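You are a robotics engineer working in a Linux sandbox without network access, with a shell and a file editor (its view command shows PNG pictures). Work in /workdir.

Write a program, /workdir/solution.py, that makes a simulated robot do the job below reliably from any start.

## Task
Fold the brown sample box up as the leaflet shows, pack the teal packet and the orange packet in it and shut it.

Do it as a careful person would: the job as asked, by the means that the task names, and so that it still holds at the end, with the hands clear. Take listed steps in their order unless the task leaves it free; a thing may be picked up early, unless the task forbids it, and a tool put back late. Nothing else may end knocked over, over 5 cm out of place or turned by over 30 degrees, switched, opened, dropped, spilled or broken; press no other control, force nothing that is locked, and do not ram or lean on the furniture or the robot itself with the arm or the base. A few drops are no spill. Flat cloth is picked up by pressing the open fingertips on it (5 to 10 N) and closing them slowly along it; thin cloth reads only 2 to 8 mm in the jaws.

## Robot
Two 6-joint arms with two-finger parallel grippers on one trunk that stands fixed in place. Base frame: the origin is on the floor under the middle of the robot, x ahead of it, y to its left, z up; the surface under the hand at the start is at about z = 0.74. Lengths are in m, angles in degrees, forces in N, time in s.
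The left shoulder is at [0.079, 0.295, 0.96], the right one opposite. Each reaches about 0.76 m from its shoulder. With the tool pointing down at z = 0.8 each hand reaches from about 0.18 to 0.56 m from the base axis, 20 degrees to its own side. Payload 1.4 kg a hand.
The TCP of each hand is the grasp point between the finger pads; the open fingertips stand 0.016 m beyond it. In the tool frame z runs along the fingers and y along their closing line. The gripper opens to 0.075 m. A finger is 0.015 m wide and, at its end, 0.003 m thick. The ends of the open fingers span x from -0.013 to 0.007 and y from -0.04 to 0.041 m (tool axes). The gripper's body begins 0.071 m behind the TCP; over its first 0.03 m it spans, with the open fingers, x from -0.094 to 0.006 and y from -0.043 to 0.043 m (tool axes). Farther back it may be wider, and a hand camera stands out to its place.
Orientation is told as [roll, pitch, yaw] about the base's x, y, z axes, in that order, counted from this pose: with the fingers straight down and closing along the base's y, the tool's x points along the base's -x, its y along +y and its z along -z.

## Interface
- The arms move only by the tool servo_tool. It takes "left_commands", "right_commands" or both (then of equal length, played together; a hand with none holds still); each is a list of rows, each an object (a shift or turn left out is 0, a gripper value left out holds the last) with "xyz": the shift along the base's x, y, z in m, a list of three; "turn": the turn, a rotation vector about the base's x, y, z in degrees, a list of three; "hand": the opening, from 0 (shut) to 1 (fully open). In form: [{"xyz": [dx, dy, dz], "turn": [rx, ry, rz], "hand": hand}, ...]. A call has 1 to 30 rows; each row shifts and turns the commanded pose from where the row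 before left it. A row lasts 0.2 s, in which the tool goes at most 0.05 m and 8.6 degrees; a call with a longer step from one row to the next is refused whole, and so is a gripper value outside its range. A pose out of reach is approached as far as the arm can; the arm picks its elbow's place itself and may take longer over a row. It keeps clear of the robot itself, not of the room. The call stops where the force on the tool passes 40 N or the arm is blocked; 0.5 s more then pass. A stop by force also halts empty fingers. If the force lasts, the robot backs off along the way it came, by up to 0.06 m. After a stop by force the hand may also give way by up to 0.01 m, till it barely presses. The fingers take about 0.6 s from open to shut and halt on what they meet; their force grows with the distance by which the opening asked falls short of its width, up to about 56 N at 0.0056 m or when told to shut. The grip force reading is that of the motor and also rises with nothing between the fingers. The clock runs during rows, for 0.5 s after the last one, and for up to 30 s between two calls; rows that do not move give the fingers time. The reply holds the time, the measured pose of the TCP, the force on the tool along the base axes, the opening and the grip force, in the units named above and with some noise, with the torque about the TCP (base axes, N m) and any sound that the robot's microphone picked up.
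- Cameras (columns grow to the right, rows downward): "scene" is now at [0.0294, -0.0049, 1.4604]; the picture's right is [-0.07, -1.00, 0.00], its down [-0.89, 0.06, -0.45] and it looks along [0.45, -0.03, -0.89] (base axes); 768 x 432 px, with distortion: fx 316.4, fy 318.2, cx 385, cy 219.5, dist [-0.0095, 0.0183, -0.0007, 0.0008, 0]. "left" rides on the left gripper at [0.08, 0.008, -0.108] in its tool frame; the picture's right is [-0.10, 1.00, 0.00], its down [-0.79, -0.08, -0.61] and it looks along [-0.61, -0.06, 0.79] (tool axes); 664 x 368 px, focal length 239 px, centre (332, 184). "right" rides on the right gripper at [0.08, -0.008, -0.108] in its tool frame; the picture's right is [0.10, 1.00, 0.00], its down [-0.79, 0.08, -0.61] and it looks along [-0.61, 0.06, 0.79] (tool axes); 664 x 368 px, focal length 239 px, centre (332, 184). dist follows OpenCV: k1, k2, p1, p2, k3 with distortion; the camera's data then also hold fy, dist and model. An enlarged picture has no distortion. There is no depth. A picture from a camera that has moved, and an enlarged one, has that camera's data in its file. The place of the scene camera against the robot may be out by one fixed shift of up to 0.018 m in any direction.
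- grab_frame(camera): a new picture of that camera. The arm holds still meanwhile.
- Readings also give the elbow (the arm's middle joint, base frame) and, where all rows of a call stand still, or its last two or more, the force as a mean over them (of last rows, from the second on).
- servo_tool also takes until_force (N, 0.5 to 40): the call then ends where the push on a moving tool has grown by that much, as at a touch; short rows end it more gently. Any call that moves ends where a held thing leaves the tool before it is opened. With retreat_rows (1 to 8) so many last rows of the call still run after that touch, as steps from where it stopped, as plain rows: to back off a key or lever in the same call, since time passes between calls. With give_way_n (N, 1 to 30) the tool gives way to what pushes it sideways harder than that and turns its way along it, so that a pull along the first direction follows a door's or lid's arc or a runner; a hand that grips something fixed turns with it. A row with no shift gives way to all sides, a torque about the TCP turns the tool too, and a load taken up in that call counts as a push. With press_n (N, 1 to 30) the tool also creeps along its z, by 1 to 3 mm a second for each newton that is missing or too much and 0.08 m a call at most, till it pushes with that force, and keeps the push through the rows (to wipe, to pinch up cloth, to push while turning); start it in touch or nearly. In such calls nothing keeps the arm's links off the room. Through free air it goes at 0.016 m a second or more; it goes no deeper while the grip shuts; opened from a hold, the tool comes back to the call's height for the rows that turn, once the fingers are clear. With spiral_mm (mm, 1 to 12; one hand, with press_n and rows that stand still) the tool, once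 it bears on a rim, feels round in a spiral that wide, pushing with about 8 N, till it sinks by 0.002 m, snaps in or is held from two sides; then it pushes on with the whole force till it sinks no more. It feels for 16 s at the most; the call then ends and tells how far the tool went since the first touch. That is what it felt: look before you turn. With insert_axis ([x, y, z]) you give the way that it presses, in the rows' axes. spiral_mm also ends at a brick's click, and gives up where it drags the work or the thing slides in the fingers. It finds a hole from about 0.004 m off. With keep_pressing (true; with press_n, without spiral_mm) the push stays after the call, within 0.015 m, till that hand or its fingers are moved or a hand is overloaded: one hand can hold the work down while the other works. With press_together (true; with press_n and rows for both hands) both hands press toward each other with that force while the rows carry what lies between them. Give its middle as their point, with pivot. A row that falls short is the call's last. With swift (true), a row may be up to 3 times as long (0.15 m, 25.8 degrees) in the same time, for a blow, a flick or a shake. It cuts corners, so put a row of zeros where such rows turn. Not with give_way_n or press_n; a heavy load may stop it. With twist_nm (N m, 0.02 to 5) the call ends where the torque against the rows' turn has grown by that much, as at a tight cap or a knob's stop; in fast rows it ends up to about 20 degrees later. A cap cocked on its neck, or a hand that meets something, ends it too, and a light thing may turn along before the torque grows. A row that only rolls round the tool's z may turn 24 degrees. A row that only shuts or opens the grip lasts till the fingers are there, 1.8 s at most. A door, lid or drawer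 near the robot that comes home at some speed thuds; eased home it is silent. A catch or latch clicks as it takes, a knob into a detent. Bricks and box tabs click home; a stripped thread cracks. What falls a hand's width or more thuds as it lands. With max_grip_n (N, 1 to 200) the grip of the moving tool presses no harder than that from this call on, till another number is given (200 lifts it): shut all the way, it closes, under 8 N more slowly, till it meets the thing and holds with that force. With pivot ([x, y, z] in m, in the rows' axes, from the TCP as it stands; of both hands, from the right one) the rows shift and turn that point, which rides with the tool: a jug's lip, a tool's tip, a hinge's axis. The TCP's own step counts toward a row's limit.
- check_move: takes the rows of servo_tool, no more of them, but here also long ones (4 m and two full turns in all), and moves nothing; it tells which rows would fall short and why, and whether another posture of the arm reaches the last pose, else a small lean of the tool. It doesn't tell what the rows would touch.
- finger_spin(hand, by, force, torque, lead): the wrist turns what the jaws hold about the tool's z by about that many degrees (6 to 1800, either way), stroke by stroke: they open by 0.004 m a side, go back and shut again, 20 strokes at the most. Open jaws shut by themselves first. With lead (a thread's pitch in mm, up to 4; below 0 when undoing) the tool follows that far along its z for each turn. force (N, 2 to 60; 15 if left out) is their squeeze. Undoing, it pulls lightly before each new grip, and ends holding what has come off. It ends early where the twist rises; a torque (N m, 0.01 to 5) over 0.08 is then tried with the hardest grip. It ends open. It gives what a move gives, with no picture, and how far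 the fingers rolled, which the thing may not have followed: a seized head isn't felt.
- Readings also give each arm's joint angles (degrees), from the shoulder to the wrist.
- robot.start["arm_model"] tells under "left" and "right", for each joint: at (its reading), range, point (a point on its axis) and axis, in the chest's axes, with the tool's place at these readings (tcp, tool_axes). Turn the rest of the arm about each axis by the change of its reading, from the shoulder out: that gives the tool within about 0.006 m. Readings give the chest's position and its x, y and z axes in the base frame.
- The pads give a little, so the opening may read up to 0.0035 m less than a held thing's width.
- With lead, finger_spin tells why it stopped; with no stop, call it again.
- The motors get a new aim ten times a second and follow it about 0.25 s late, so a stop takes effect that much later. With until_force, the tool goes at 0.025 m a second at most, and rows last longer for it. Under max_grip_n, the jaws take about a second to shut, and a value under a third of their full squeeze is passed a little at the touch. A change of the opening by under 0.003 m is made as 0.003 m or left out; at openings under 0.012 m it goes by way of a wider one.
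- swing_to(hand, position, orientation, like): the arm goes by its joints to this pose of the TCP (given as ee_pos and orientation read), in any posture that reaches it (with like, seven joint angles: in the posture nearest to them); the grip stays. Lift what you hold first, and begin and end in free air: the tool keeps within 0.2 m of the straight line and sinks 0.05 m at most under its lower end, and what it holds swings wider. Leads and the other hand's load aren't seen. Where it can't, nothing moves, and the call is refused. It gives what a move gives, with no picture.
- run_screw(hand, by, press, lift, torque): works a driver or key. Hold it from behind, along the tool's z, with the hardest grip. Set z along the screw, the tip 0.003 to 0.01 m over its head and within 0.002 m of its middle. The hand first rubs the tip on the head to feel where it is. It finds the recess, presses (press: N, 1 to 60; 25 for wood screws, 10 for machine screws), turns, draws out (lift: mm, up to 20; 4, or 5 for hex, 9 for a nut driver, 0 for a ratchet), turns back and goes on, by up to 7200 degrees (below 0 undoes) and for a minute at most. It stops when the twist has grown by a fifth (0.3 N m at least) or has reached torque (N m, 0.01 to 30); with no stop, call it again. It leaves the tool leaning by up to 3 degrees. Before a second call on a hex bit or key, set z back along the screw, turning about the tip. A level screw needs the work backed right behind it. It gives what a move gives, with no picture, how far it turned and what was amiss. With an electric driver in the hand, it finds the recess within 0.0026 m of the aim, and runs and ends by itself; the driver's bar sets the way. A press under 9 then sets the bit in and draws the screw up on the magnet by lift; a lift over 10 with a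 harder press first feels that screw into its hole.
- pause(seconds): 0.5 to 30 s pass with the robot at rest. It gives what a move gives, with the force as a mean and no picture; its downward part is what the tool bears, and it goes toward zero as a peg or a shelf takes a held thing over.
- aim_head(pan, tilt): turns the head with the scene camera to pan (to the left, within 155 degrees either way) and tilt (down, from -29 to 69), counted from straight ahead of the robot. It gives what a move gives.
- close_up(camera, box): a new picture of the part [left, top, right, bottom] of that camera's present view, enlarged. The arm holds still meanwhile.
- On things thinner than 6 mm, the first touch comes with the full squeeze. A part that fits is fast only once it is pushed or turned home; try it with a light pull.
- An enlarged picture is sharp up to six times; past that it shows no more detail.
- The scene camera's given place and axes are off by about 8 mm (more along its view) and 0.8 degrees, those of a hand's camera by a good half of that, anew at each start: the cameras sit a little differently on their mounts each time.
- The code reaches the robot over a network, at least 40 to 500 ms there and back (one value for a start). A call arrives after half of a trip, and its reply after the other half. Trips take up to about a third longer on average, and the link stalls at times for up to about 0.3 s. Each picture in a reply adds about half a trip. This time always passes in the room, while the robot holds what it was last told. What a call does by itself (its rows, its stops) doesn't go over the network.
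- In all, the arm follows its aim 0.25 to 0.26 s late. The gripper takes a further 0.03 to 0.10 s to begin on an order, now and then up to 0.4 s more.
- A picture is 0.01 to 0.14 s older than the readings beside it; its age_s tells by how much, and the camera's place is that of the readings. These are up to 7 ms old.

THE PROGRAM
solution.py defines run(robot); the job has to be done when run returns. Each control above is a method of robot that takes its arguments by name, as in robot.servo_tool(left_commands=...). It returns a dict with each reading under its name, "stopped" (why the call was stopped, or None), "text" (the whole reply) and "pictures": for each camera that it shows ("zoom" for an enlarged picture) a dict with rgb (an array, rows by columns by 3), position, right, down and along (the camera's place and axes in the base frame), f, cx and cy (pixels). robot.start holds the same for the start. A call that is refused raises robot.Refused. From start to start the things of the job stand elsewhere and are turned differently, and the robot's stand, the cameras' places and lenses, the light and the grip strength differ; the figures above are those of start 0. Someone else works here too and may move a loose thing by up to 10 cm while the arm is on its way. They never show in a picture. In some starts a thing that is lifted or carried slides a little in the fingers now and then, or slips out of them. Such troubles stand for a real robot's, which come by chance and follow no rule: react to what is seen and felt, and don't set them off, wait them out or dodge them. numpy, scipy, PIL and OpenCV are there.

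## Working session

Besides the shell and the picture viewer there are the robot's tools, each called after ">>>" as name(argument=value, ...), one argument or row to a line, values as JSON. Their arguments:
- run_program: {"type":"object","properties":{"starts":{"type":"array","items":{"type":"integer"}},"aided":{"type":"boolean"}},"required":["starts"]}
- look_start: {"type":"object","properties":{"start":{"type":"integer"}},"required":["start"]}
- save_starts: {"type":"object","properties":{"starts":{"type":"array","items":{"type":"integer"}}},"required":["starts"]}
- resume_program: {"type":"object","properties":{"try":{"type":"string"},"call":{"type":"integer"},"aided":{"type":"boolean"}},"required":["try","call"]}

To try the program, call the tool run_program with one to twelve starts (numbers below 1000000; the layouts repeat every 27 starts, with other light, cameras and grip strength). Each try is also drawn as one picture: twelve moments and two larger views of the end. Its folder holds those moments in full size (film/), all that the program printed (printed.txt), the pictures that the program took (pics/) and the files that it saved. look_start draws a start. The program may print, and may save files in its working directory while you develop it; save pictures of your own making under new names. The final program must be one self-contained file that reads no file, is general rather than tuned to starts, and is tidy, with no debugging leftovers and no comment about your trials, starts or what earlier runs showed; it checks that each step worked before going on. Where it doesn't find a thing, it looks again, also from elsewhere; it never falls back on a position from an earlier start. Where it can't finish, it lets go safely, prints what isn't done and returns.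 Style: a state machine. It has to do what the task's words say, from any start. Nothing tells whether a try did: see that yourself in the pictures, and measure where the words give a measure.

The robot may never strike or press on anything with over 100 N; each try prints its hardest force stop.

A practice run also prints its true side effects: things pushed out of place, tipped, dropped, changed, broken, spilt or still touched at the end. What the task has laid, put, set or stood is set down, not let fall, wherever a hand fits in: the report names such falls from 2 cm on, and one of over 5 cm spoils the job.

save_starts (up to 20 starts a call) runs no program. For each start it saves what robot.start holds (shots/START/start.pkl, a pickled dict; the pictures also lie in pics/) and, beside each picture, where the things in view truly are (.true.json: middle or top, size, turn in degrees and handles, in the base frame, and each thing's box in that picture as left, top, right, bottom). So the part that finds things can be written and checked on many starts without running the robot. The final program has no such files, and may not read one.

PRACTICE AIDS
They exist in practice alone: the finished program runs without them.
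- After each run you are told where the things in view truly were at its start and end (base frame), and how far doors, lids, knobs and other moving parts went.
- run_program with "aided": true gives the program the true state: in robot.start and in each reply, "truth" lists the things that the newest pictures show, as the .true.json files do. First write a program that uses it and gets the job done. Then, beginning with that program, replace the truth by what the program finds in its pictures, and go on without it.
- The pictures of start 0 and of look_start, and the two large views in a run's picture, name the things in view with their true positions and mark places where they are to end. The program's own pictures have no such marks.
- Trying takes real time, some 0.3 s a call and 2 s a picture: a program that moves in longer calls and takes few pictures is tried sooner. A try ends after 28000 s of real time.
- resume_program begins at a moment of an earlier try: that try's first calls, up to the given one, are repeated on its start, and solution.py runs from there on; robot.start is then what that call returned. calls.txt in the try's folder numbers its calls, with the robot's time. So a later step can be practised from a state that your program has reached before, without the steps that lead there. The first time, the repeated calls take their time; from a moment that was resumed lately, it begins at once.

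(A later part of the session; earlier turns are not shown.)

>>> resume_program(
  try="025_start0",
  call=80,
  aided=true,
)

```text
start 0: the program ran to its end; ended at 244 s after 21 calls; force stops 0; side effects: sample box right side is still touched; picture: runs/027_start0/film.png
truly, at the start (base frame, m): brown sample box middle [0.386, -0.034, 0.741], turned -114.0 degrees; teal packet middle [0.317, 0.179, 0.749], turned -1.0 degrees; brown sample box inside top [0.388, -0.035, 0.743], turned -114.0 degrees; orange packet middle [0.532, 0.175, 0.749], turned -48.0 degrees; brown sample box right side middle [0.348, -0.122, 0.741], turned to -0.0 degrees (shut 90.0, open 0.0); brown sample box right front ear middle [0.268, -0.086, 0.741], turned to -0.0 degrees (shut 90.0, open 0.0); spool of white cord middle [0.45, 0.31, 0.763], turned 180.0 degrees; brown sample box front wall middle [0.308, 0.0, 0.741], turned to -0.0 degrees (shut 90.0, open 0.0); brown sample box wall top middle [0.283, 0.011, 0.741], turned to -0.0 degrees (shut 90.0, open 0.0); brown sample box right back ear middle [0.426, -0.156, 0.741], turned to 0.0 degrees (shut 90.0, open 0.0); brown sample box inner wall middle [0.258, 0.022, 0.741], turned to 0.0 degrees (shut 90.0, open 0.0); brown sample box left front ear middle [0.345, 0.088, 0.741], turned to -0.0 degrees (shut 90.0, open 0.0); brown sample box back wall middle [0.465, -0.069, 0.741], turned to -0.0 degrees (shut 90.0, open 0.0); brown sample box left side middle [0.425, 0.053, 0.741], turned to -0.0 degrees (shut 90.0, open 0.0); brown sample box left back ear middle [0.503, 0.019, 0.741], turned to 0.0 degrees (shut 90.0, open 0.0); brown sample box right lid wing middle [0.507, -0.18, 0.741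], turned to 0.0 degrees (shut 90.0, open 0.0)
truly, at the end (base frame, m): brown sample box middle [0.388, -0.046, 0.769], turned -80.0 degrees; teal packet middle [0.317, 0.179, 0.749], turned -1.0 degrees; brown sample box inside top [0.39, -0.046, 0.771], turned -80.0 degrees; orange packet middle [0.532, 0.175, 0.749], turned -48.0 degrees; brown sample box right side middle [0.405, -0.117, 0.798], turned to 82.4 degrees (shut 90.0, open 0.0); brown sample box right front ear middle [0.321, -0.138, 0.81], turned to -11.1 degrees (shut 90.0, open 0.0); brown sample box right back ear middle [0.488, -0.108, 0.786], turned to -11.4 degrees (shut 90.0, open 0.0); brown sample box front wall middle [0.305, -0.061, 0.782], turned to 1.0 degrees (shut 90.0, open 0.0); brown sample box back wall middle [0.472, -0.032, 0.758], turned to 2.2 degrees (shut 90.0, open 0.0); brown sample box wall top middle [0.278, -0.065, 0.786], turned to 0.0 degrees (shut 90.0, open 0.0); brown sample box inner wall middle [0.252, -0.07, 0.79], turned to 0.0 degrees (shut 90.0, open 0.0); brown sample box left side middle [0.371, 0.048, 0.763], turned to 1.2 degrees (shut 90.0, open 0.0); brown sample box right lid wing middle [0.569, -0.1, 0.757], turned to 0.0 degrees (shut 90.0, open 0.0); brown sample box left back ear middle [0.454, 0.062, 0.752], turned to 0.5 degrees (shut 90.0, open 0.0); brown sample box lid middle [0.551, -0.017, 0.752], turned to 1.9 degrees (shut 90.0, open 0.0); brown sample box left front ear middle [0.286, 0.033, 0.776], turned to 1.0 degrees (shut 90.0, open 0.0)
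truly, parts that move: brown sample box right side turns from 90 (shut) to 0 (open) degrees: -0 at the start, -0 to 146.7 on the way, 82.4 at the end; brown sample box right front ear turns from 90 (shut) to 0 (open) degrees: -0 at the start, -24 to -0 on the way, -11.1 at the end; brown sample box front wall turns from 90 (shut) to 0 (open) degrees: -0 at the start, -0 to 1.1 on the way, 1 at the end; brown sample box wall top turns from 90 (shut) to 0 (open) degrees: -0 at the start, -0 to -0 on the way, 0 at the end; brown sample box right back ear turns from 90 (shut) to 0 (open) degrees: 0 at the start, -24.4 to 0.2 on the way, -11.4 at the end; brown sample box inner wall turns from 90 (shut) to 0 (open) degrees: 0 at the start, 0 to 0 on the way, 0 at the end; brown sample box left front ear turns from 90 (shut) to 0 (open) degrees: -0 at the start, -0 to 1 on the way, 1 at the end; brown sample box back wall turns from 90 (shut) to 0 (open) degrees: -0 at the start, -0.6 to 2.2 on the way, 2.2 at the end
 [83 t=190] grasp right side+ 1.05 (23, 0, -20, 1) | T (0.387,-0.048,0.741) yaw -82.0 tilt 0.0 s+=50 s-=1
 [95 t=232] overbent | T (0.391,-0.046,0.741) yaw -79.6 tilt 0.0 s+=147 fe+=-24 be+=-24 s-=1
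=== 96 t=236 second_side
 [101] look: expected (0.383,-0.050,0.778) yaw -80.0 tilt 8.0 s+=86 
        truth    (0.388,-0.046,0.769) yaw -79.6 tilt 9.0 s+=82 fe+=-11 be+=-11 s-=1 fe-=1 f=1 b=2 l=2
 [101 t=242] grasp left side- -1.0 None | T (0.388,-0.046,0.769) yaw -79.6 tilt 9.0 s+=82 fe+=-11 be+=-11 s-=1 fe-=1 f=1 b=2 l=2
Traceback (most recent call last):
  File "solution.py", line 1469, in run
    state=state()
  File "solution.py", line 1354, in second_side
    self.grasp(pinches(self.left, name, [23], [0, -20, 20], range(-30, 61, 10)), plan, obstacles=self.surroundings())
    ~~~~~~~~~~^^^^^^^^^^^^^^^^^^^^^^^^^^^^^^^^^^^^^^^^^^^^^^^^^^^^^^^^^^^^^^^^^^^^^^^^^^^^^^^^^^^^^^^^^^^^^^^^^^^^^^^
  File "solution.py", line 1182, in grasp
    raise Trouble(f"the {arm.name} hand has no good grip on the {options[0].name}")
sol.Trouble: the left hand has no good grip on the side-
     l err [-1.6 -2.1 -2. ] [ 0.2 -0.2 -0. ] w 0.0749 F [-2.4, 0.9, 1.0]
     r err [ 2.6 -0.  -2.5] [-0.2 -0.2 -0.1] w 0.0021 F [-5.0, -2.7, 0.2]
```

```bash
cd /workdir && ls && wc -l src/*.py && cat src/a_head.py src/b_arm.py
```

```text
dev
last.sh
mont.py
p.sh
pics
runs
shots
solution.py
src
start0
   98 src/a_head.py
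  170 src/b_arm.py
  135 src/c_model.py
  254 src/d_vision.py
  110 src/e_find.py
  222 src/f_rig.py
   90 src/g_plan.py
  142 src/h_work.py
  150 src/i_job.py
 1371 total
import itertools
import math

import cv2
import numpy as np
from scipy.optimize import least_squares
from scipy.spatial import ConvexHull
from scipy.spatial.transform import Rotation

UP = np.array([0.0, 0.0, 1.0])
TABLE = 0.74
MM = 0.001


class Trouble(Exception):
    """A step did not go as planned."""


# ---------------------------------------------------------------- geometry

def unit(v):
    v = np.asarray(v, float)
    return v / np.linalg.norm(v)


def twist(vector):
    return cv2.Rodrigues(np.array(vector, float))[0]


def twist_of(R):
    return Rotation.from_matrix(R).as_rotvec()


def turn(axis, degrees):
    return twist(unit(axis) * np.radians(degrees))


def heading(v):
    return np.degrees(np.arctan2(v[1], v[0]))


def toward(degrees):
    return turn(UP, degrees)[:, 0]


def wrap(degrees):
    return (degrees + 180.0) % 360.0 - 180.0


def axes(z, y):
    """Tool axes with the fingers along z, closing as nearly along y as can be."""
    z = unit(z)
    y = unit(y - z * (z @ np.asarray(y, float)))
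    return np.column_stack([np.cross(y, z), y, z])


def steps(start, end, size):
    """Even steps of at most that size, with both ends."""
    return np.linspace(start, end, 1 + max(1, math.ceil(np.abs(np.subtract(end, start)).max() / size)))


class Pose:
    """A place with axes, or the rigid motion that leads there."""

    def __init__(self, p=(0, 0, 0), R=np.eye(3)):
        self.p, self.R = np.array(p, float), np.array(R, float)

    @classmethod
    def about(cls, point, axis, degrees):
        R = turn(axis, degrees)
        return cls(point - R @ point, R)

    def __call__(self, points):
        return np.asarray(points) @ self.R.T + self.p

    def __matmul__(self, other):
        return Pose(self(other.p), self.R @ other.R)

    def __add__(self, shift):
        return Pose(self.p + shift, self.R)

    def inverse(self):
        return Pose(-self.p @ self.R, self.R.T)

    def back(self, distance):
        return self + -distance * self.R[:, 2]

    def apart(self, other):
        """Distance (m) and angle (degrees) to another pose."""
        cosine = ((self.R * other.R).sum() - 1) / 2
        return np.linalg.norm(self.p - other.p), math.degrees(math.acos(min(1.0, max(-1.0, cosine))))

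    def line_to(self, other, size=8 * MM):
        """Poses along the straight way to another, without this one."""
        distance, angle = self.apart(other)
        spin = twist_of(other.R @ self.R.T)
        return [Pose(self.p + (other.p - self.p) * t, twist(spin * t) @ self.R)
                for t in steps(0, 1, 1 / max(distance / size, angle / 4, 1))[1:]]


# ---------------------------------------------------------------- the arms

UPPER_ARM, FOREARM, WRIST, ELBOW_SET = 0.264, 0.25225, 0.074, 103.755
WRIST_IN_TOOL = np.array([-0.044, 0.0, -0.16625])
LOWEST = np.array([-120, -88, 14, -88, -88, -118.0])
HIGHEST = np.array([120, 118, 175, 88, 88, 118.0])
FRICTION_LAG = np.array([0.25, 0.85, 0.55, 0.5, 0.5, 0.35])
LINK_RADIUS = 0.04
BALL = LINK_RADIUS * np.array([unit(v) for v in itertools.product((-1, 0, 1), repeat=3) if any(v)])
TIP = 16 * MM
WIDE = 75 * MM


class Solid:
    """A convex piece of the hand, from rectangles (z, x from, x to, y from, y to) in mm along the tool."""

    def __init__(self, *sections):
        self.corners = np.array([[x, y, z] for z, x0, x1, y0, y1 in sections
                                 for x in (x0, x1) for y in (y0, y1)]) * MM
        self.planes = np.unique(ConvexHull(self.corners).equations.round(6), axis=0)
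        self.skin = np.unique(np.vstack([steps(a, b, 12 * MM) for a, b in itertools.combinations(self.corners, 2)
                                         if (np.abs(np.array([a, b]) @ self.planes[:, :3].T + self.planes[:, 3])
                                             < 1e-5).all(0).sum() > 1]).round(4), axis=0)

    def gap(self, points):
        return (self.planes[:, :3] @ points.T + self.planes[:, 3:]).max(0).min(initial=1.0)


FINGER = [Solid((16, -5, 7, 0, 3), (-19, -38, 7, 0, 15.7)), Solid((-19, -38, 7, 0, 15.7), (-71, -94, 7, 0, 35))]
BODY = [Solid((-71, -94, 6, -43, 43), (-101, -94, 6, -43, 43)),
        Solid((-101, -94, -12, -31, 31), (-118, -94, -12, -31, 31)),
        Solid((-118, -75, -13, -31, 31), (-200, -75, -13, -31, 31)),
        Solid((-90, 62, 100, -24, 24), (-130, 62, 100, -24, 24)),
        Solid((-105, -13, 70, -16, 16), (-130, -13, 70, -16, 16))]
FINGER_SKIN, BODY_SKIN = (np.vstack([solid.skin for solid in solids]) for solids in (FINGER, BODY))


def hand_skin(pose, opening):
    finger = FINGER_SKIN + [0, opening / 2, 0]
    return pose(np.vstack([finger, finger * [1, -1, 1], BODY_SKIN]))


def hand_gaps(pose, opening, points):
    """How far the points keep from the fingers and from the rest of the hand."""
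    local = (points - pose.p) @ pose.R
    local = local[(np.abs(local - [0, 0, -0.09]) < [0.14, 0.11, 0.15]).all(1)]
    beside = np.column_stack([local[:, 0], np.abs(local[:, 1]) - opening / 2, local[:, 2]])
    return min(solid.gap(beside) for solid in FINGER), min(solid.gap(local) for solid in BODY)


def tips_at(point, R):
    """The tool pose that has the middle of the fingertips at the point."""
    return Pose(point, R).back(TIP)


def spare(joints):
    """Degrees left to the nearest joint limit."""
    return -99.0 if joints is None else min((joints - LOWEST).min(), (HIGHEST - joints).min())


class Arm:
    """One arm: its kinematics, the errors found in its readings, and what it was last told.

    Joints (degrees) are azimuth, shoulder, elbow, wrist pitch, wrist side and roll, as they read.
    Poses are true ones unless they are called read.
    """

    def __init__(self, name, reply):
        self.name = name
        self.side = 1 if name == "left" else -1
        self.foot = np.array([0.06, 0.3 * self.side, 0.96])
        self.errors = np.zeros(6)
        self.mount = Pose()
        self.edges = np.array([-FRICTION_LAG, FRICTION_LAG])
        self.take(reply)
        self.opening = self.width
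        self.forget_aim()

    def take(self, reply):
        turned = Rotation.from_euler("xyz", reply[self.name + "_orientation"], degrees=True).as_matrix()
        self.read = Pose(reply[self.name + "_ee_pos"], turned @ np.diag([-1.0, 1.0, -1.0]))
        self.joints = self.solve(self.read, stretch=True)
        self.pose = self.pose_of(self.joints)
        self.width = reply[self.name + "_gripper_width"]

    def forget_aim(self):
        self.aim, self.wanted, self.way = self.read, self.joints, np.zeros(6)

    @property
    def goal(self):
        return self.pose_of(self.wanted)

    def chain(self, joints):
        """Elbow, end of the forearm, wrist centre and tool pose."""
        azimuth, shoulder, elbow, pitch, side, roll = np.radians(joints)
        ahead = np.array([math.cos(azimuth), math.sin(azimuth), 0.0])
        left = np.array([-ahead[1], ahead[0], 0.0])

        def rising(angle):
            return ahead * math.cos(angle) + UP * math.sin(angle)

        slope = math.pi / 2 - shoulder - elbow - pitch
        first = self.foot + 0.02 * ahead + UPPER_ARM * rising(math.pi / 2 - shoulder)
        second = first + FOREARM * rising(math.radians(ELBOW_SET) - shoulder - elbow)
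        centre = second + WRIST * rising(slope)
        z = rising(slope) * math.cos(side) + left * math.sin(side)
        x, y = rising(slope - math.pi / 2), left * math.cos(side) - rising(slope) * math.sin(side)
        R = np.array([x * math.cos(roll) + y * math.sin(roll), y * math.cos(roll) - x * math.sin(roll), z]).T
        return first, second, centre, Pose(centre - R @ WRIST_IN_TOOL, R)

    def solve(self, pose, stretch=False):
        """The joints for a read pose, or None where it is too far."""
        w = pose(WRIST_IN_TOOL) - self.foot
        azimuth = math.atan2(w[1], w[0])
        ahead = np.array([math.cos(azimuth), math.sin(azimuth), 0.0])
        x, y, z = pose.R.T
        side = math.asin(min(1.0, max(-1.0, z[1] * ahead[0] - z[0] * ahead[1])))
        slope = math.atan2(z[2], z @ ahead)
        slope -= 2 * math.pi * (slope > math.pi / 2)
        out, high = w @ ahead - 0.02 - WRIST * math.cos(slope), w[2] - WRIST * math.sin(slope)
        span = math.hypot(out, high)
        cosine = (UPPER_ARM ** 2 + span ** 2 - FOREARM ** 2) / (2 * UPPER_ARM * span)
        if cosine > 1 and not stretch:
            return None
        upper = math.atan2(high, out) + math.acos(min(1.0, cosine))
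        fore = math.atan2(high - UPPER_ARM * math.sin(upper), out - UPPER_ARM * math.cos(upper))
        plain = ahead * math.sin(slope) - UP * math.cos(slope)
        set_off = math.radians(ELBOW_SET - 90)
        return np.degrees([azimuth, math.pi / 2 - upper, set_off + upper - fore, fore - set_off - slope, side,
                           math.atan2(-y @ plain, x @ plain)])

    def pose_of(self, joints):
        return self.chain(joints + self.errors)[3]

    def joints_for(self, pose):
        joints = self.solve(pose)
        return None if joints is None else joints - self.errors

    def links(self, joints):
        """Points along the middle of the forearm and wrist."""
        elbow, end, centre, _ = self.chain(joints + self.errors)
        return np.vstack([np.linspace(elbow, end, 7), np.linspace(end, centre, 3)[1:]])

    def bodies(self):
        """The hand and forearm as they stand, each convex piece as a set of points."""
        fingers = [(solid.skin + [0, self.width / 2, 0]) * [1, s, 1] for solid in FINGER for s in (1, -1)]
        links = self.links(self.joints)
        return ([self.pose(piece) for piece in fingers + [solid.skin for solid in BODY]]
                + [np.vstack([a + BALL, b + BALL]) for a, b in zip(links, links[1:])])

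    def rows_to(self, joints):
        """The rows (mostly one) that bring the arm to these joints, led ahead by what friction holds back."""
        self.way = np.clip(self.way + (joints - self.wanted) / 0.15, -1, 1)
        self.wanted = joints
        lead = self.edges.mean(0) + self.way * (self.edges[1] - self.edges[0]) / 2
        before, self.aim = self.aim, self.chain(np.clip(joints + lead, LOWEST, HIGHEST))[3]
        shift, spin = self.aim.p - before.p, np.degrees(twist_of(self.aim.R @ before.R.T))
        count = 1 + int(max(np.linalg.norm(shift) / 0.048, np.linalg.norm(spin) / 8.4))
        return [{"xyz": (shift / count).tolist(), "turn": (spin / count).tolist()} for _ in range(count)]

    def learn_lag(self):
        """In free air: note how far each joint stopped short, and turn those that went too far."""
        lag = self.solve(self.aim, stretch=True) - self.joints
        for edge, sign in zip(self.edges, (-1, 1)):
            sliding = self.way * sign > 0.9
            edge[sliding] = np.clip(lag, sign * FRICTION_LAG - 1.2, sign * FRICTION_LAG + 1.2)[sliding]
        short = self.wanted - self.joints
        self.way = np.where(np.abs(short) > 0.07, np.sign(short), 0.8 * self.way)
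```

```bash
cd /workdir && cat src/c_model.py src/d_vision.py
```

```text
# ---------------------------------------------------------------- the carton

HALF = 1.5 * MM


class Panel:
    """One flat part of the blank. Its outline (mm) starts and ends at its hinge."""

    def __init__(self, parent, outward, outline):
        self.parent = parent
        self.outline = np.array([[x, y, 0.0] for x, y in outline]) * MM
        self.pivot = (self.outline[0] + self.outline[-1]) / 2
        self.outward = np.array([*outward, 0.0])
        self.axis = np.cross(self.outward, UP)
        hull = cv2.convexHull(np.float32(outline))[:, 0] * MM
        along = np.roll(hull, -1, 0) - hull
        self.normals = along[:, ::-1] * [1, -1] / np.linalg.norm(along, axis=1)[:, None]
        self.offsets = (self.normals * hull).sum(1)
        low, high = self.outline.min(0), self.outline.max(0)
        grid = np.array([[x, y, 0.0] for x in steps(low[0], high[0], 7 * MM) for y in steps(low[1], high[1], 7 * MM)])
        rim = [steps(a, b, 5 * MM) for a, b in zip(self.outline, self.outline[1:])]
        self.dots = np.vstack([grid[self.covers(grid, -MM)], *rim])

    def covers(self, flat, rim=0.0):
        return (flat[:, :2] @ self.normals.T - self.offsets).max(1) < rim


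def blank():
    """The blank with x to its right, y toward the lid and the middle of the base at the origin."""
    def even(half):
        return half + [(-x, y) for x, y in half[::-1]]

    panels = {"base": Panel(None, (0, 0), even([(71.5, -61.5), (71.5, 61.5)]))}
    for s, tag in ((1, "+"), (-1, "-")):
        def sided(points):
            return [(s * x, y) for x, y in points]

        side = "side" + tag
        panels[side] = Panel("base", (s, 0), sided([(71.5, -58.3), (118.5, -58.3), (118.5, 58.3), (71.5, 58.3)]))
        panels["front ear" + tag] = Panel(side, (0, -1), sided(
            [(74.1, -58.3), (74.1, -117.6), (106.5, -117.6), (116.8, -98), (116.8, -58.3)]))
        panels["back ear" + tag] = Panel(side, (0, 1), sided(
            [(74.1, 58.3), (74.1, 114), (106.8, 114), (116.8, 94), (116.8, 58.3)]))
    panels["front"] = Panel("base", (0, -1), even([(72.6, -61.5), (72.6, -109.6)]))
    panels["top"] = Panel("front", (0, -1), even([(68.3, -109.6), (68.3, -116.5)]))
    panels["inner"] = Panel("top", (0, -1), even(
        [(65.3, -116.5), (65.3, -161.5), (56, -161.5), (54, -164.5), (23.5, -164.5), (21.5, -161.5)]))
    panels["back"] = Panel("base", (0, 1), even([(71.1, 61.5), (71.1, 109.6)]))
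    panels["lid"] = Panel("back", (0, 1), even([(67.2, 109.6), (67.2, 222.7)]))
    panels["flap"] = Panel("lid", (0, 1), even([(61.5, 222.7), (50.6, 262.3)]))
    for s, tag in ((1, "+"), (-1, "-")):
        panels["wing" + tag] = Panel("lid", (s, 0), [(s * x, y) for x, y in [
            (67.2, 115.8), (74.2, 117.4), (83.2, 123.4), (93.3, 136.4), (106.5, 160.5), (106.5, 200.7), (67.2, 216)]])
    return panels


PANELS = blank()
NAMES = list(PANELS)
HINGES = NAMES[1:]
SLOTS = [np.array([[s * 20.7, -57, 0], [s * 57, -57, 0], [s * 57, -52.4, 0], [s * 20.7, -52.4, 0]]) * MM
         for s in (1, -1)]


def carried_by(name):
    """The panel and all that hangs on it."""
    found = [name]
    for other in NAMES:
        if PANELS[other].parent in found:
            found.append(other)
    return found


class Carton:
    """Where the base lies and how far (degrees) each crease is folded."""

    def __init__(self, pose, angles=None):
        self.pose = pose
        self.angles = {**dict.fromkeys(HINGES, 0.0), **(angles or {})}
        self.frames = {"base": pose}
        for name in HINGES:
            panel = PANELS[name]
            self.frames[name] = self.frames[panel.parent] @ Pose.about(panel.pivot, panel.axis, self.angles[name])

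    @classmethod
    def lying(cls, x, y, yaw, angles=None):
        return cls(Pose([x, y, TABLE + HALF], turn(UP, yaw)), angles)

    @property
    def yaw(self):
        return heading(self.pose.R[:, 0])

    def bent(self, angles):
        return Carton(self.pose, {**self.angles, **angles})

    def moved(self, motion):
        return Carton(motion @ self.pose, self.angles)

    def at(self, x, y, z=0.0):
        return self.on("base", x, y, z)

    def on(self, name, x, y, z=0.0):
        """The place in the room of a point (mm) given on the flat blank."""
        return self.frames[name](np.array([x, y, z]) * MM)

    def hinge(self, name):
        """The middle and the axis of a crease in the room."""
        return self.frames[name](PANELS[name].pivot), self.frames[name].R @ PANELS[name].axis

    def corners(self, names=NAMES):
        return np.vstack([self.frames[n](PANELS[n].outline) for n in names])

    def dots(self, names=NAMES):
        return np.vstack([self.frames[n](PANELS[n].dots) for n in names])

    def pitched(self, y, degrees):
        """Tipped about the line across the blank at y (mm); above 0 the front rises."""
        return self.moved(Pose.about(self.at(0, y), -self.pose.R[:, 0], degrees))

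    def laid(self):
        return Carton.lying(*self.pose.p[:2], self.yaw, self.angles)


def between(start, end, share=1.0, size=20.0):
    """Cartons along the way from one to another, some millimetres or degrees apart."""
    spin = twist_of(end.pose.R @ start.pose.R.T)
    a, b = (np.array(list(carton.angles.values())) for carton in (start, end))
    distance, angle = start.pose.apart(end.pose)
    span = max(distance / MM / 2, angle, np.abs(b - a).max(), 1.0)
    return [Carton(Pose(start.pose.p + (end.pose.p - start.pose.p) * t, twist(spin * t) @ start.pose.R),
                   dict(zip(HINGES, a + (b - a) * t))) for t in steps(0, share, size / span)]


def through(cartons, size=20.0):
    return cartons[:1] + [c for a, b in zip(cartons, cartons[1:]) for c in between(a, b, size=size)[1:]]

# ---------------------------------------------------------------- seeing

def edge_marks(spacing=7 * MM):
    """Points along the blank's edges: panel, place, direction, outward normal, hinge or -1."""
    marks = []

    def add(index, a, b, inside, hinge=-1, skip=()):
        length = np.linalg.norm(b - a)
        along = (b - a) / length
        out = np.cross(along, UP)
        out *= np.sign(out @ ((a + b) / 2 - inside))
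        count = int(round(length / spacing))
        for k in range(count):
            p = a + (b - a) * (k + 0.5) / count
            if not any(child.covers((p + out * MM)[None])[0] for child in skip):
                marks.append((index, p, along, out, hinge))

    for index, (name, panel) in enumerate(PANELS.items()):
        children = [p for p in PANELS.values() if p.parent == name]
        middle = panel.outline.mean(0)
        for a, b in zip(panel.outline, panel.outline[1:]):
            if name != "base":
                add(index, a, b, middle, skip=children)
        if name != "base":
            add(index, panel.outline[-1], panel.outline[0], middle, index)
    for slot in SLOTS:
        for a, b in ((slot[0], slot[1]), (slot[2], slot[3])):
            add(0, a, b, (a + b) - slot.mean(0))
    return [np.array(column) for column in zip(*marks)]


MARK_PANEL, MARK_PLACE, MARK_ALONG, MARK_OUT, MARK_HINGE = edge_marks()
MARK_PARENT = np.array([NAMES.index(PANELS[NAMES[i]].parent or "base") for i in MARK_PANEL])
MOVED_BY = np.array([[NAMES[i] in carried_by(name) for name in HINGES] for i in MARK_PANEL])


def step(x, at, width):
    return 0.5 + 0.5 * np.tanh((x - at) / width)


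def tints(rgb, blur=0.8):
    """Log brightness, red over green and green over blue."""
    logs = np.log(cv2.GaussianBlur(np.float32(rgb), (0, 0), blur) + 4.0)
    return np.dstack([logs.mean(2), logs[..., 0] - logs[..., 1], logs[..., 1] - logs[..., 2]])


def grey_of(tint, guess):
    """The tint that grey things have in a picture, or the guess where it shows too few of them."""
    pixels = tint[::4, ::4].reshape(-1, 3)
    pixels = pixels[(pixels[:, 0] > np.percentile(pixels[:, 0], 90) - 0.9) & (pixels[:, 0] < 5.45), 1:]
    grey = np.array(guess)
    for reach in (0.22, 0.16, 0.12):
        near = pixels[np.linalg.norm(pixels - grey, axis=1) < reach]
        if len(near) < 0.08 * len(pixels):
            return np.array(guess)
        grey = np.median(near, axis=0)
    return grey


class View:
    """A picture with its camera, whose axes are the picture's right, down and along."""

    def __init__(self, picture, grey=(0.0, 0.05)):
        self.rgb = np.asarray(picture["rgb"])
        given = np.column_stack([picture["right"], picture["down"], picture["along"]])
        self.place(Pose(picture["position"], Rotation.from_matrix(given).as_matrix()))
        self.f = np.array([picture["f"], picture.get("fy", picture["f"])], float)
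        self.middle = np.array([picture["cx"], picture["cy"]], float) - 0.5
        self.size = np.array(self.rgb.shape[1::-1])
        if "dist" in picture:
            K = np.array([[self.f[0], 0, self.middle[0]], [0, self.f[1], self.middle[1]], [0, 0, 1]])
            self.rgb = cv2.undistort(self.rgb, K, np.array(picture["dist"], float))
        tint = tints(self.rgb)
        self.grey = grey_of(tint, grey)
        self.tint = tint - np.float32([0, *self.grey])
        red, yellow = cv2.GaussianBlur(self.tint[..., 1:], (0, 0), 0.8).transpose(2, 0, 1)
        self.card = np.float32(step(yellow, 0.2, 0.07) * step(red, 0.06, 0.05) * (1 - step(red, 0.6, 0.08)))
        self.layers = np.dstack([self.tint, self.card])
        self.screen = np.full(self.card.shape, 9.0, np.float32)

    def place(self, camera):
        self.camera, self.position, self.R = camera, camera.p, camera.R

    def hide_behind(self, bodies):
        """Note what these convex bodies, each a set of points, cover."""
        seen = [self.project(body) for body in bodies]
        seen = [(pixels[depth > 0.01], depth[depth > 0.01].min()) for pixels, depth in seen if (depth > 0.01).sum() > 3]
        for pixels, depth in sorted(seen, key=lambda pair: -pair[1]):
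            cv2.fillConvexPoly(self.screen, cv2.convexHull(np.int32(pixels)), float(depth))
        self.screen = cv2.erode(self.screen, np.ones((7, 7)))

    def project(self, points):
        local = (np.atleast_2d(points) - self.position) @ self.R
        depth = np.maximum(local[:, 2], 1e-3)
        return self.middle + self.f * local[:, :2] / depth[:, None], local[:, 2]

    def rays(self, pixels):
        pixels = np.atleast_2d(pixels)
        return np.column_stack([(pixels - self.middle) / self.f, np.ones(len(pixels))]) @ self.R.T

    def onto(self, pixels, height):
        rays = self.rays(pixels)
        return self.position + rays * ((height - self.position[2]) / rays[:, 2])[:, None]

    def shows(self, pixels, rim=3):
        return ((pixels > rim) & (pixels < self.size - 1 - rim)).all(-1)

    def read(self, layer, pixels):
        flat = np.float32(np.clip(pixels, -9e3, 9e3)).reshape(len(pixels), -1, 2)
        values = cv2.remap(layer, flat[..., 0], flat[..., 1], cv2.INTER_LINEAR, borderMode=cv2.BORDER_REPLICATE)
        return values.reshape(pixels.shape[:-1] + layer.shape[2:])


def first_hits(frames, eye, rays, skip=None, rim=0.0):
    """How far along each ray (1 = its full length) it first meets a panel."""
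    nearest = np.full(len(rays), np.inf)
    for index, name in enumerate(NAMES):
        frame = frames[name]
        start, way = (eye - frame.p) @ frame.R, rays @ frame.R
        reach = -start[2] / np.where(np.abs(way[:, 2]) < 1e-9, 1e-9, way[:, 2])
        hit = (reach > 0) & PANELS[name].covers(start + way * reach[:, None], rim)
        if skip is not None:
            hit &= (skip != index).all(0)
        nearest = np.where(hit, np.minimum(nearest, reach), nearest)
    return nearest


class Outline:
    """The edges of a carton that a view should show, with how each should look."""

    def __init__(self, carton, view, wanted=None):
        frames = carton.frames
        R = np.array([frames[n].R for n in NAMES])[MARK_PANEL]
        shift = np.array([frames[n].p for n in NAMES])[MARK_PANEL]
        place = np.einsum("nij,nj->ni", R, MARK_PLACE) + shift
        bend = np.array([0.0] + [carton.angles[n] for n in HINGES])[MARK_PANEL]
        crease = MARK_HINGE >= 0
        pixels, depth = view.project(place)
        keep = view.shows(pixels) & (depth > 0.03) & (depth < view.read(view.screen, pixels))
        keep &= ~crease | (bend > 25)
        if wanted is not None:
            keep &= wanted
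        ids = np.flatnonzero(keep)
        skip = np.array([MARK_PANEL[ids], np.where(crease[ids], MARK_PARENT[ids], -1)])
        lifted = place[ids] - view.position
        ids = ids[first_hits(frames, view.position, lifted, skip, 1.2 * MM) > 1 - 2.5 * MM / depth[ids]]

        R, place, pixels, crease = R[ids], place[ids], pixels[ids], crease[ids]
        along, out = np.einsum("nij,nj->ni", R, MARK_ALONG[ids]), np.einsum("nij,nj->ni", R, MARK_OUT[ids])
        sight = view.position - place
        face = R[:, :, 2] * np.sign((R[:, :, 2] * sight).sum(1))[:, None]
        tangent = view.project(place + along * MM)[0] - pixels
        scale = view.f[0] * MM / depth[ids]
        self.length = np.linalg.norm(tangent, axis=1)
        tangent /= self.length[:, None] + 1e-9
        normal = tangent[:, ::-1] * [1, -1]

        def across(offset):
            return ((view.project(place + offset)[0] - pixels) * normal).sum(1)

        normal *= np.where(across(out * MM) < 0, -1, 1)[:, None]
        near, far = across(face * HALF), across(-face * HALF)
        beyond = view.rays(pixels + normal * (np.maximum(4 * scale, 3))[:, None])
        self.free = np.isinf(first_hits(frames, view.position, beyond, rim=MM))
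        self.inner = np.where(crease & self.free, 1.5 * scale, near)
        self.outer = np.where(crease, self.inner, np.maximum(near, far))
        self.weight = np.where(crease & ~self.free, 0.4, 1.0) * np.minimum(self.length / scale * 1.5, 1)
        self.ids, self.place, self.pixels, self.depth = ids, place, pixels, depth[ids]
        self.tangent, self.normal, self.scale = tangent, normal, scale

    def likeness(self, view, offsets):
        """How much (0 to 1) the picture looks like each edge, when shifted across itself by the offsets."""
        def strip(shift):
            across = (offsets[None] + shift[:, None])[..., None, None] * self.normal[:, None, None]
            sideways = np.array([-1.0, -0.5, 0.0, 0.5, 1.0])[:, None] * (self.tangent * np.minimum(
                2.5 * self.length, 6)[:, None])[:, None, None]
            return view.read(view.layers, self.pixels[:, None, None] + across + sideways).mean(2)

        def contrast(a, b):
            change = np.linalg.norm((a - b)[..., :3] * [1, 1.5, 1.5], axis=-1)
            return change ** 2 / (change ** 2 + 0.2 ** 2)

        inside, outside = strip(self.inner - 3), strip(self.outer + 3)
        edge = (contrast(strip(self.inner - 1), strip(self.inner + 1))
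                + contrast(strip(self.outer - 1), strip(self.outer + 1))) / 2
        card = np.maximum(inside[..., 3], 0.15)
        return card * np.where(self.free[:, None], (0.15 + 0.85 * edge) * (1 - 0.85 * outside[..., 3]),
                               edge * (0.5 + 0.5 * outside[..., 3]))

    def pull(self, view, reach):
        """For each edge the shift (pixels) to its likeliest place within about reach, and the trust in it."""
        count = int(np.ceil(2.5 * reach / 0.75))
        offsets = np.arange(-count, count + 1) * 0.75
        like = self.likeness(view, offsets)
        shown = view.shows(self.pixels[:, None] + offsets[None, :, None] * self.normal[:, None])
        odds = like ** 3 * shown * np.exp(-0.5 * (offsets / reach) ** 2)
        total = odds.sum(1) + 1e-9
        shift = odds @ offsets / total
        spread = odds @ offsets ** 2 / total - shift ** 2
        return shift, self.weight * total / (total + 0.1) * reach ** 2 / (reach ** 2 + spread)

    def slopes(self, view):
        """Pixels across each edge per metre that its point moves in the room."""
        local = (self.place - view.position) @ view.R
        g = self.normal * view.f / self.depth[:, None]
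        return np.column_stack([g, -(g * local[:, :2]).sum(1) / self.depth]) @ view.R.T


def refine(carton, views, doubt, reaches=(8, 6, 4, 3, 2, 1.5, 1.5)):
    """Fit the carton's edges to the views.

    doubt gives the standard error of the first guess: "shift" (m) and "turn" (degrees) along
    the room's axes, and degrees under a crease's name. Returns the carton and the covariance left.
    """
    sigma = np.concatenate([np.broadcast_to(doubt.get("shift", 0.0), 3),
                            np.radians(np.broadcast_to(doubt.get("turn", 0.0), 3)),
                            np.radians([doubt.get(n, 0.0) for n in HINGES])]) + 1e-7
    first, state = carton, np.zeros(len(sigma))
    for reach in reaches:
        H, g = np.diag(sigma ** -2.0), -state / sigma ** 2
        for view in views:
            outline = Outline(carton, view)
            if not len(outline.ids):
                continue
            shift, trust = outline.pull(view, reach)
            slope = outline.slopes(view)
            J = [slope, np.cross(outline.place - carton.pose.p, slope)]
            for k, name in enumerate(HINGES):
                pivot, axis = carton.hinge(name)
                way = np.cross(axis, outline.place - pivot)
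                J.append(((way * slope).sum(1) * MOVED_BY[outline.ids, k])[:, None])
            J = np.hstack(J)
            weight = trust / (2.0 + 0.3 * reach ** 2)
            H += J.T @ (J * weight[:, None])
            g += J.T @ (shift * weight)
        state = state + np.linalg.solve(H, g)
        carton = Carton(Pose(first.pose.p + state[:3], twist(state[3:6]) @ first.pose.R),
                        {n: first.angles[n] + np.degrees(a) for n, a in zip(HINGES, state[6:])})
    return carton, np.linalg.inv(H)


def agreement(carton, views, slack=1.5, names=None):
    """The mean likeness of the edges that should show, and their number."""
    wanted = None if names is None else np.isin(MARK_PANEL, [NAMES.index(n) for n in names])
    total = count = 0.0
    for view in views:
        outline = Outline(carton, view, wanted)
        if len(outline.ids):
            like = outline.likeness(view, np.linspace(-slack, slack, 1 + 2 * int(np.ceil(slack)))).max(1)
            total += like @ outline.weight
            count += outline.weight.sum()
    return total / (count + 1e-6), count
```

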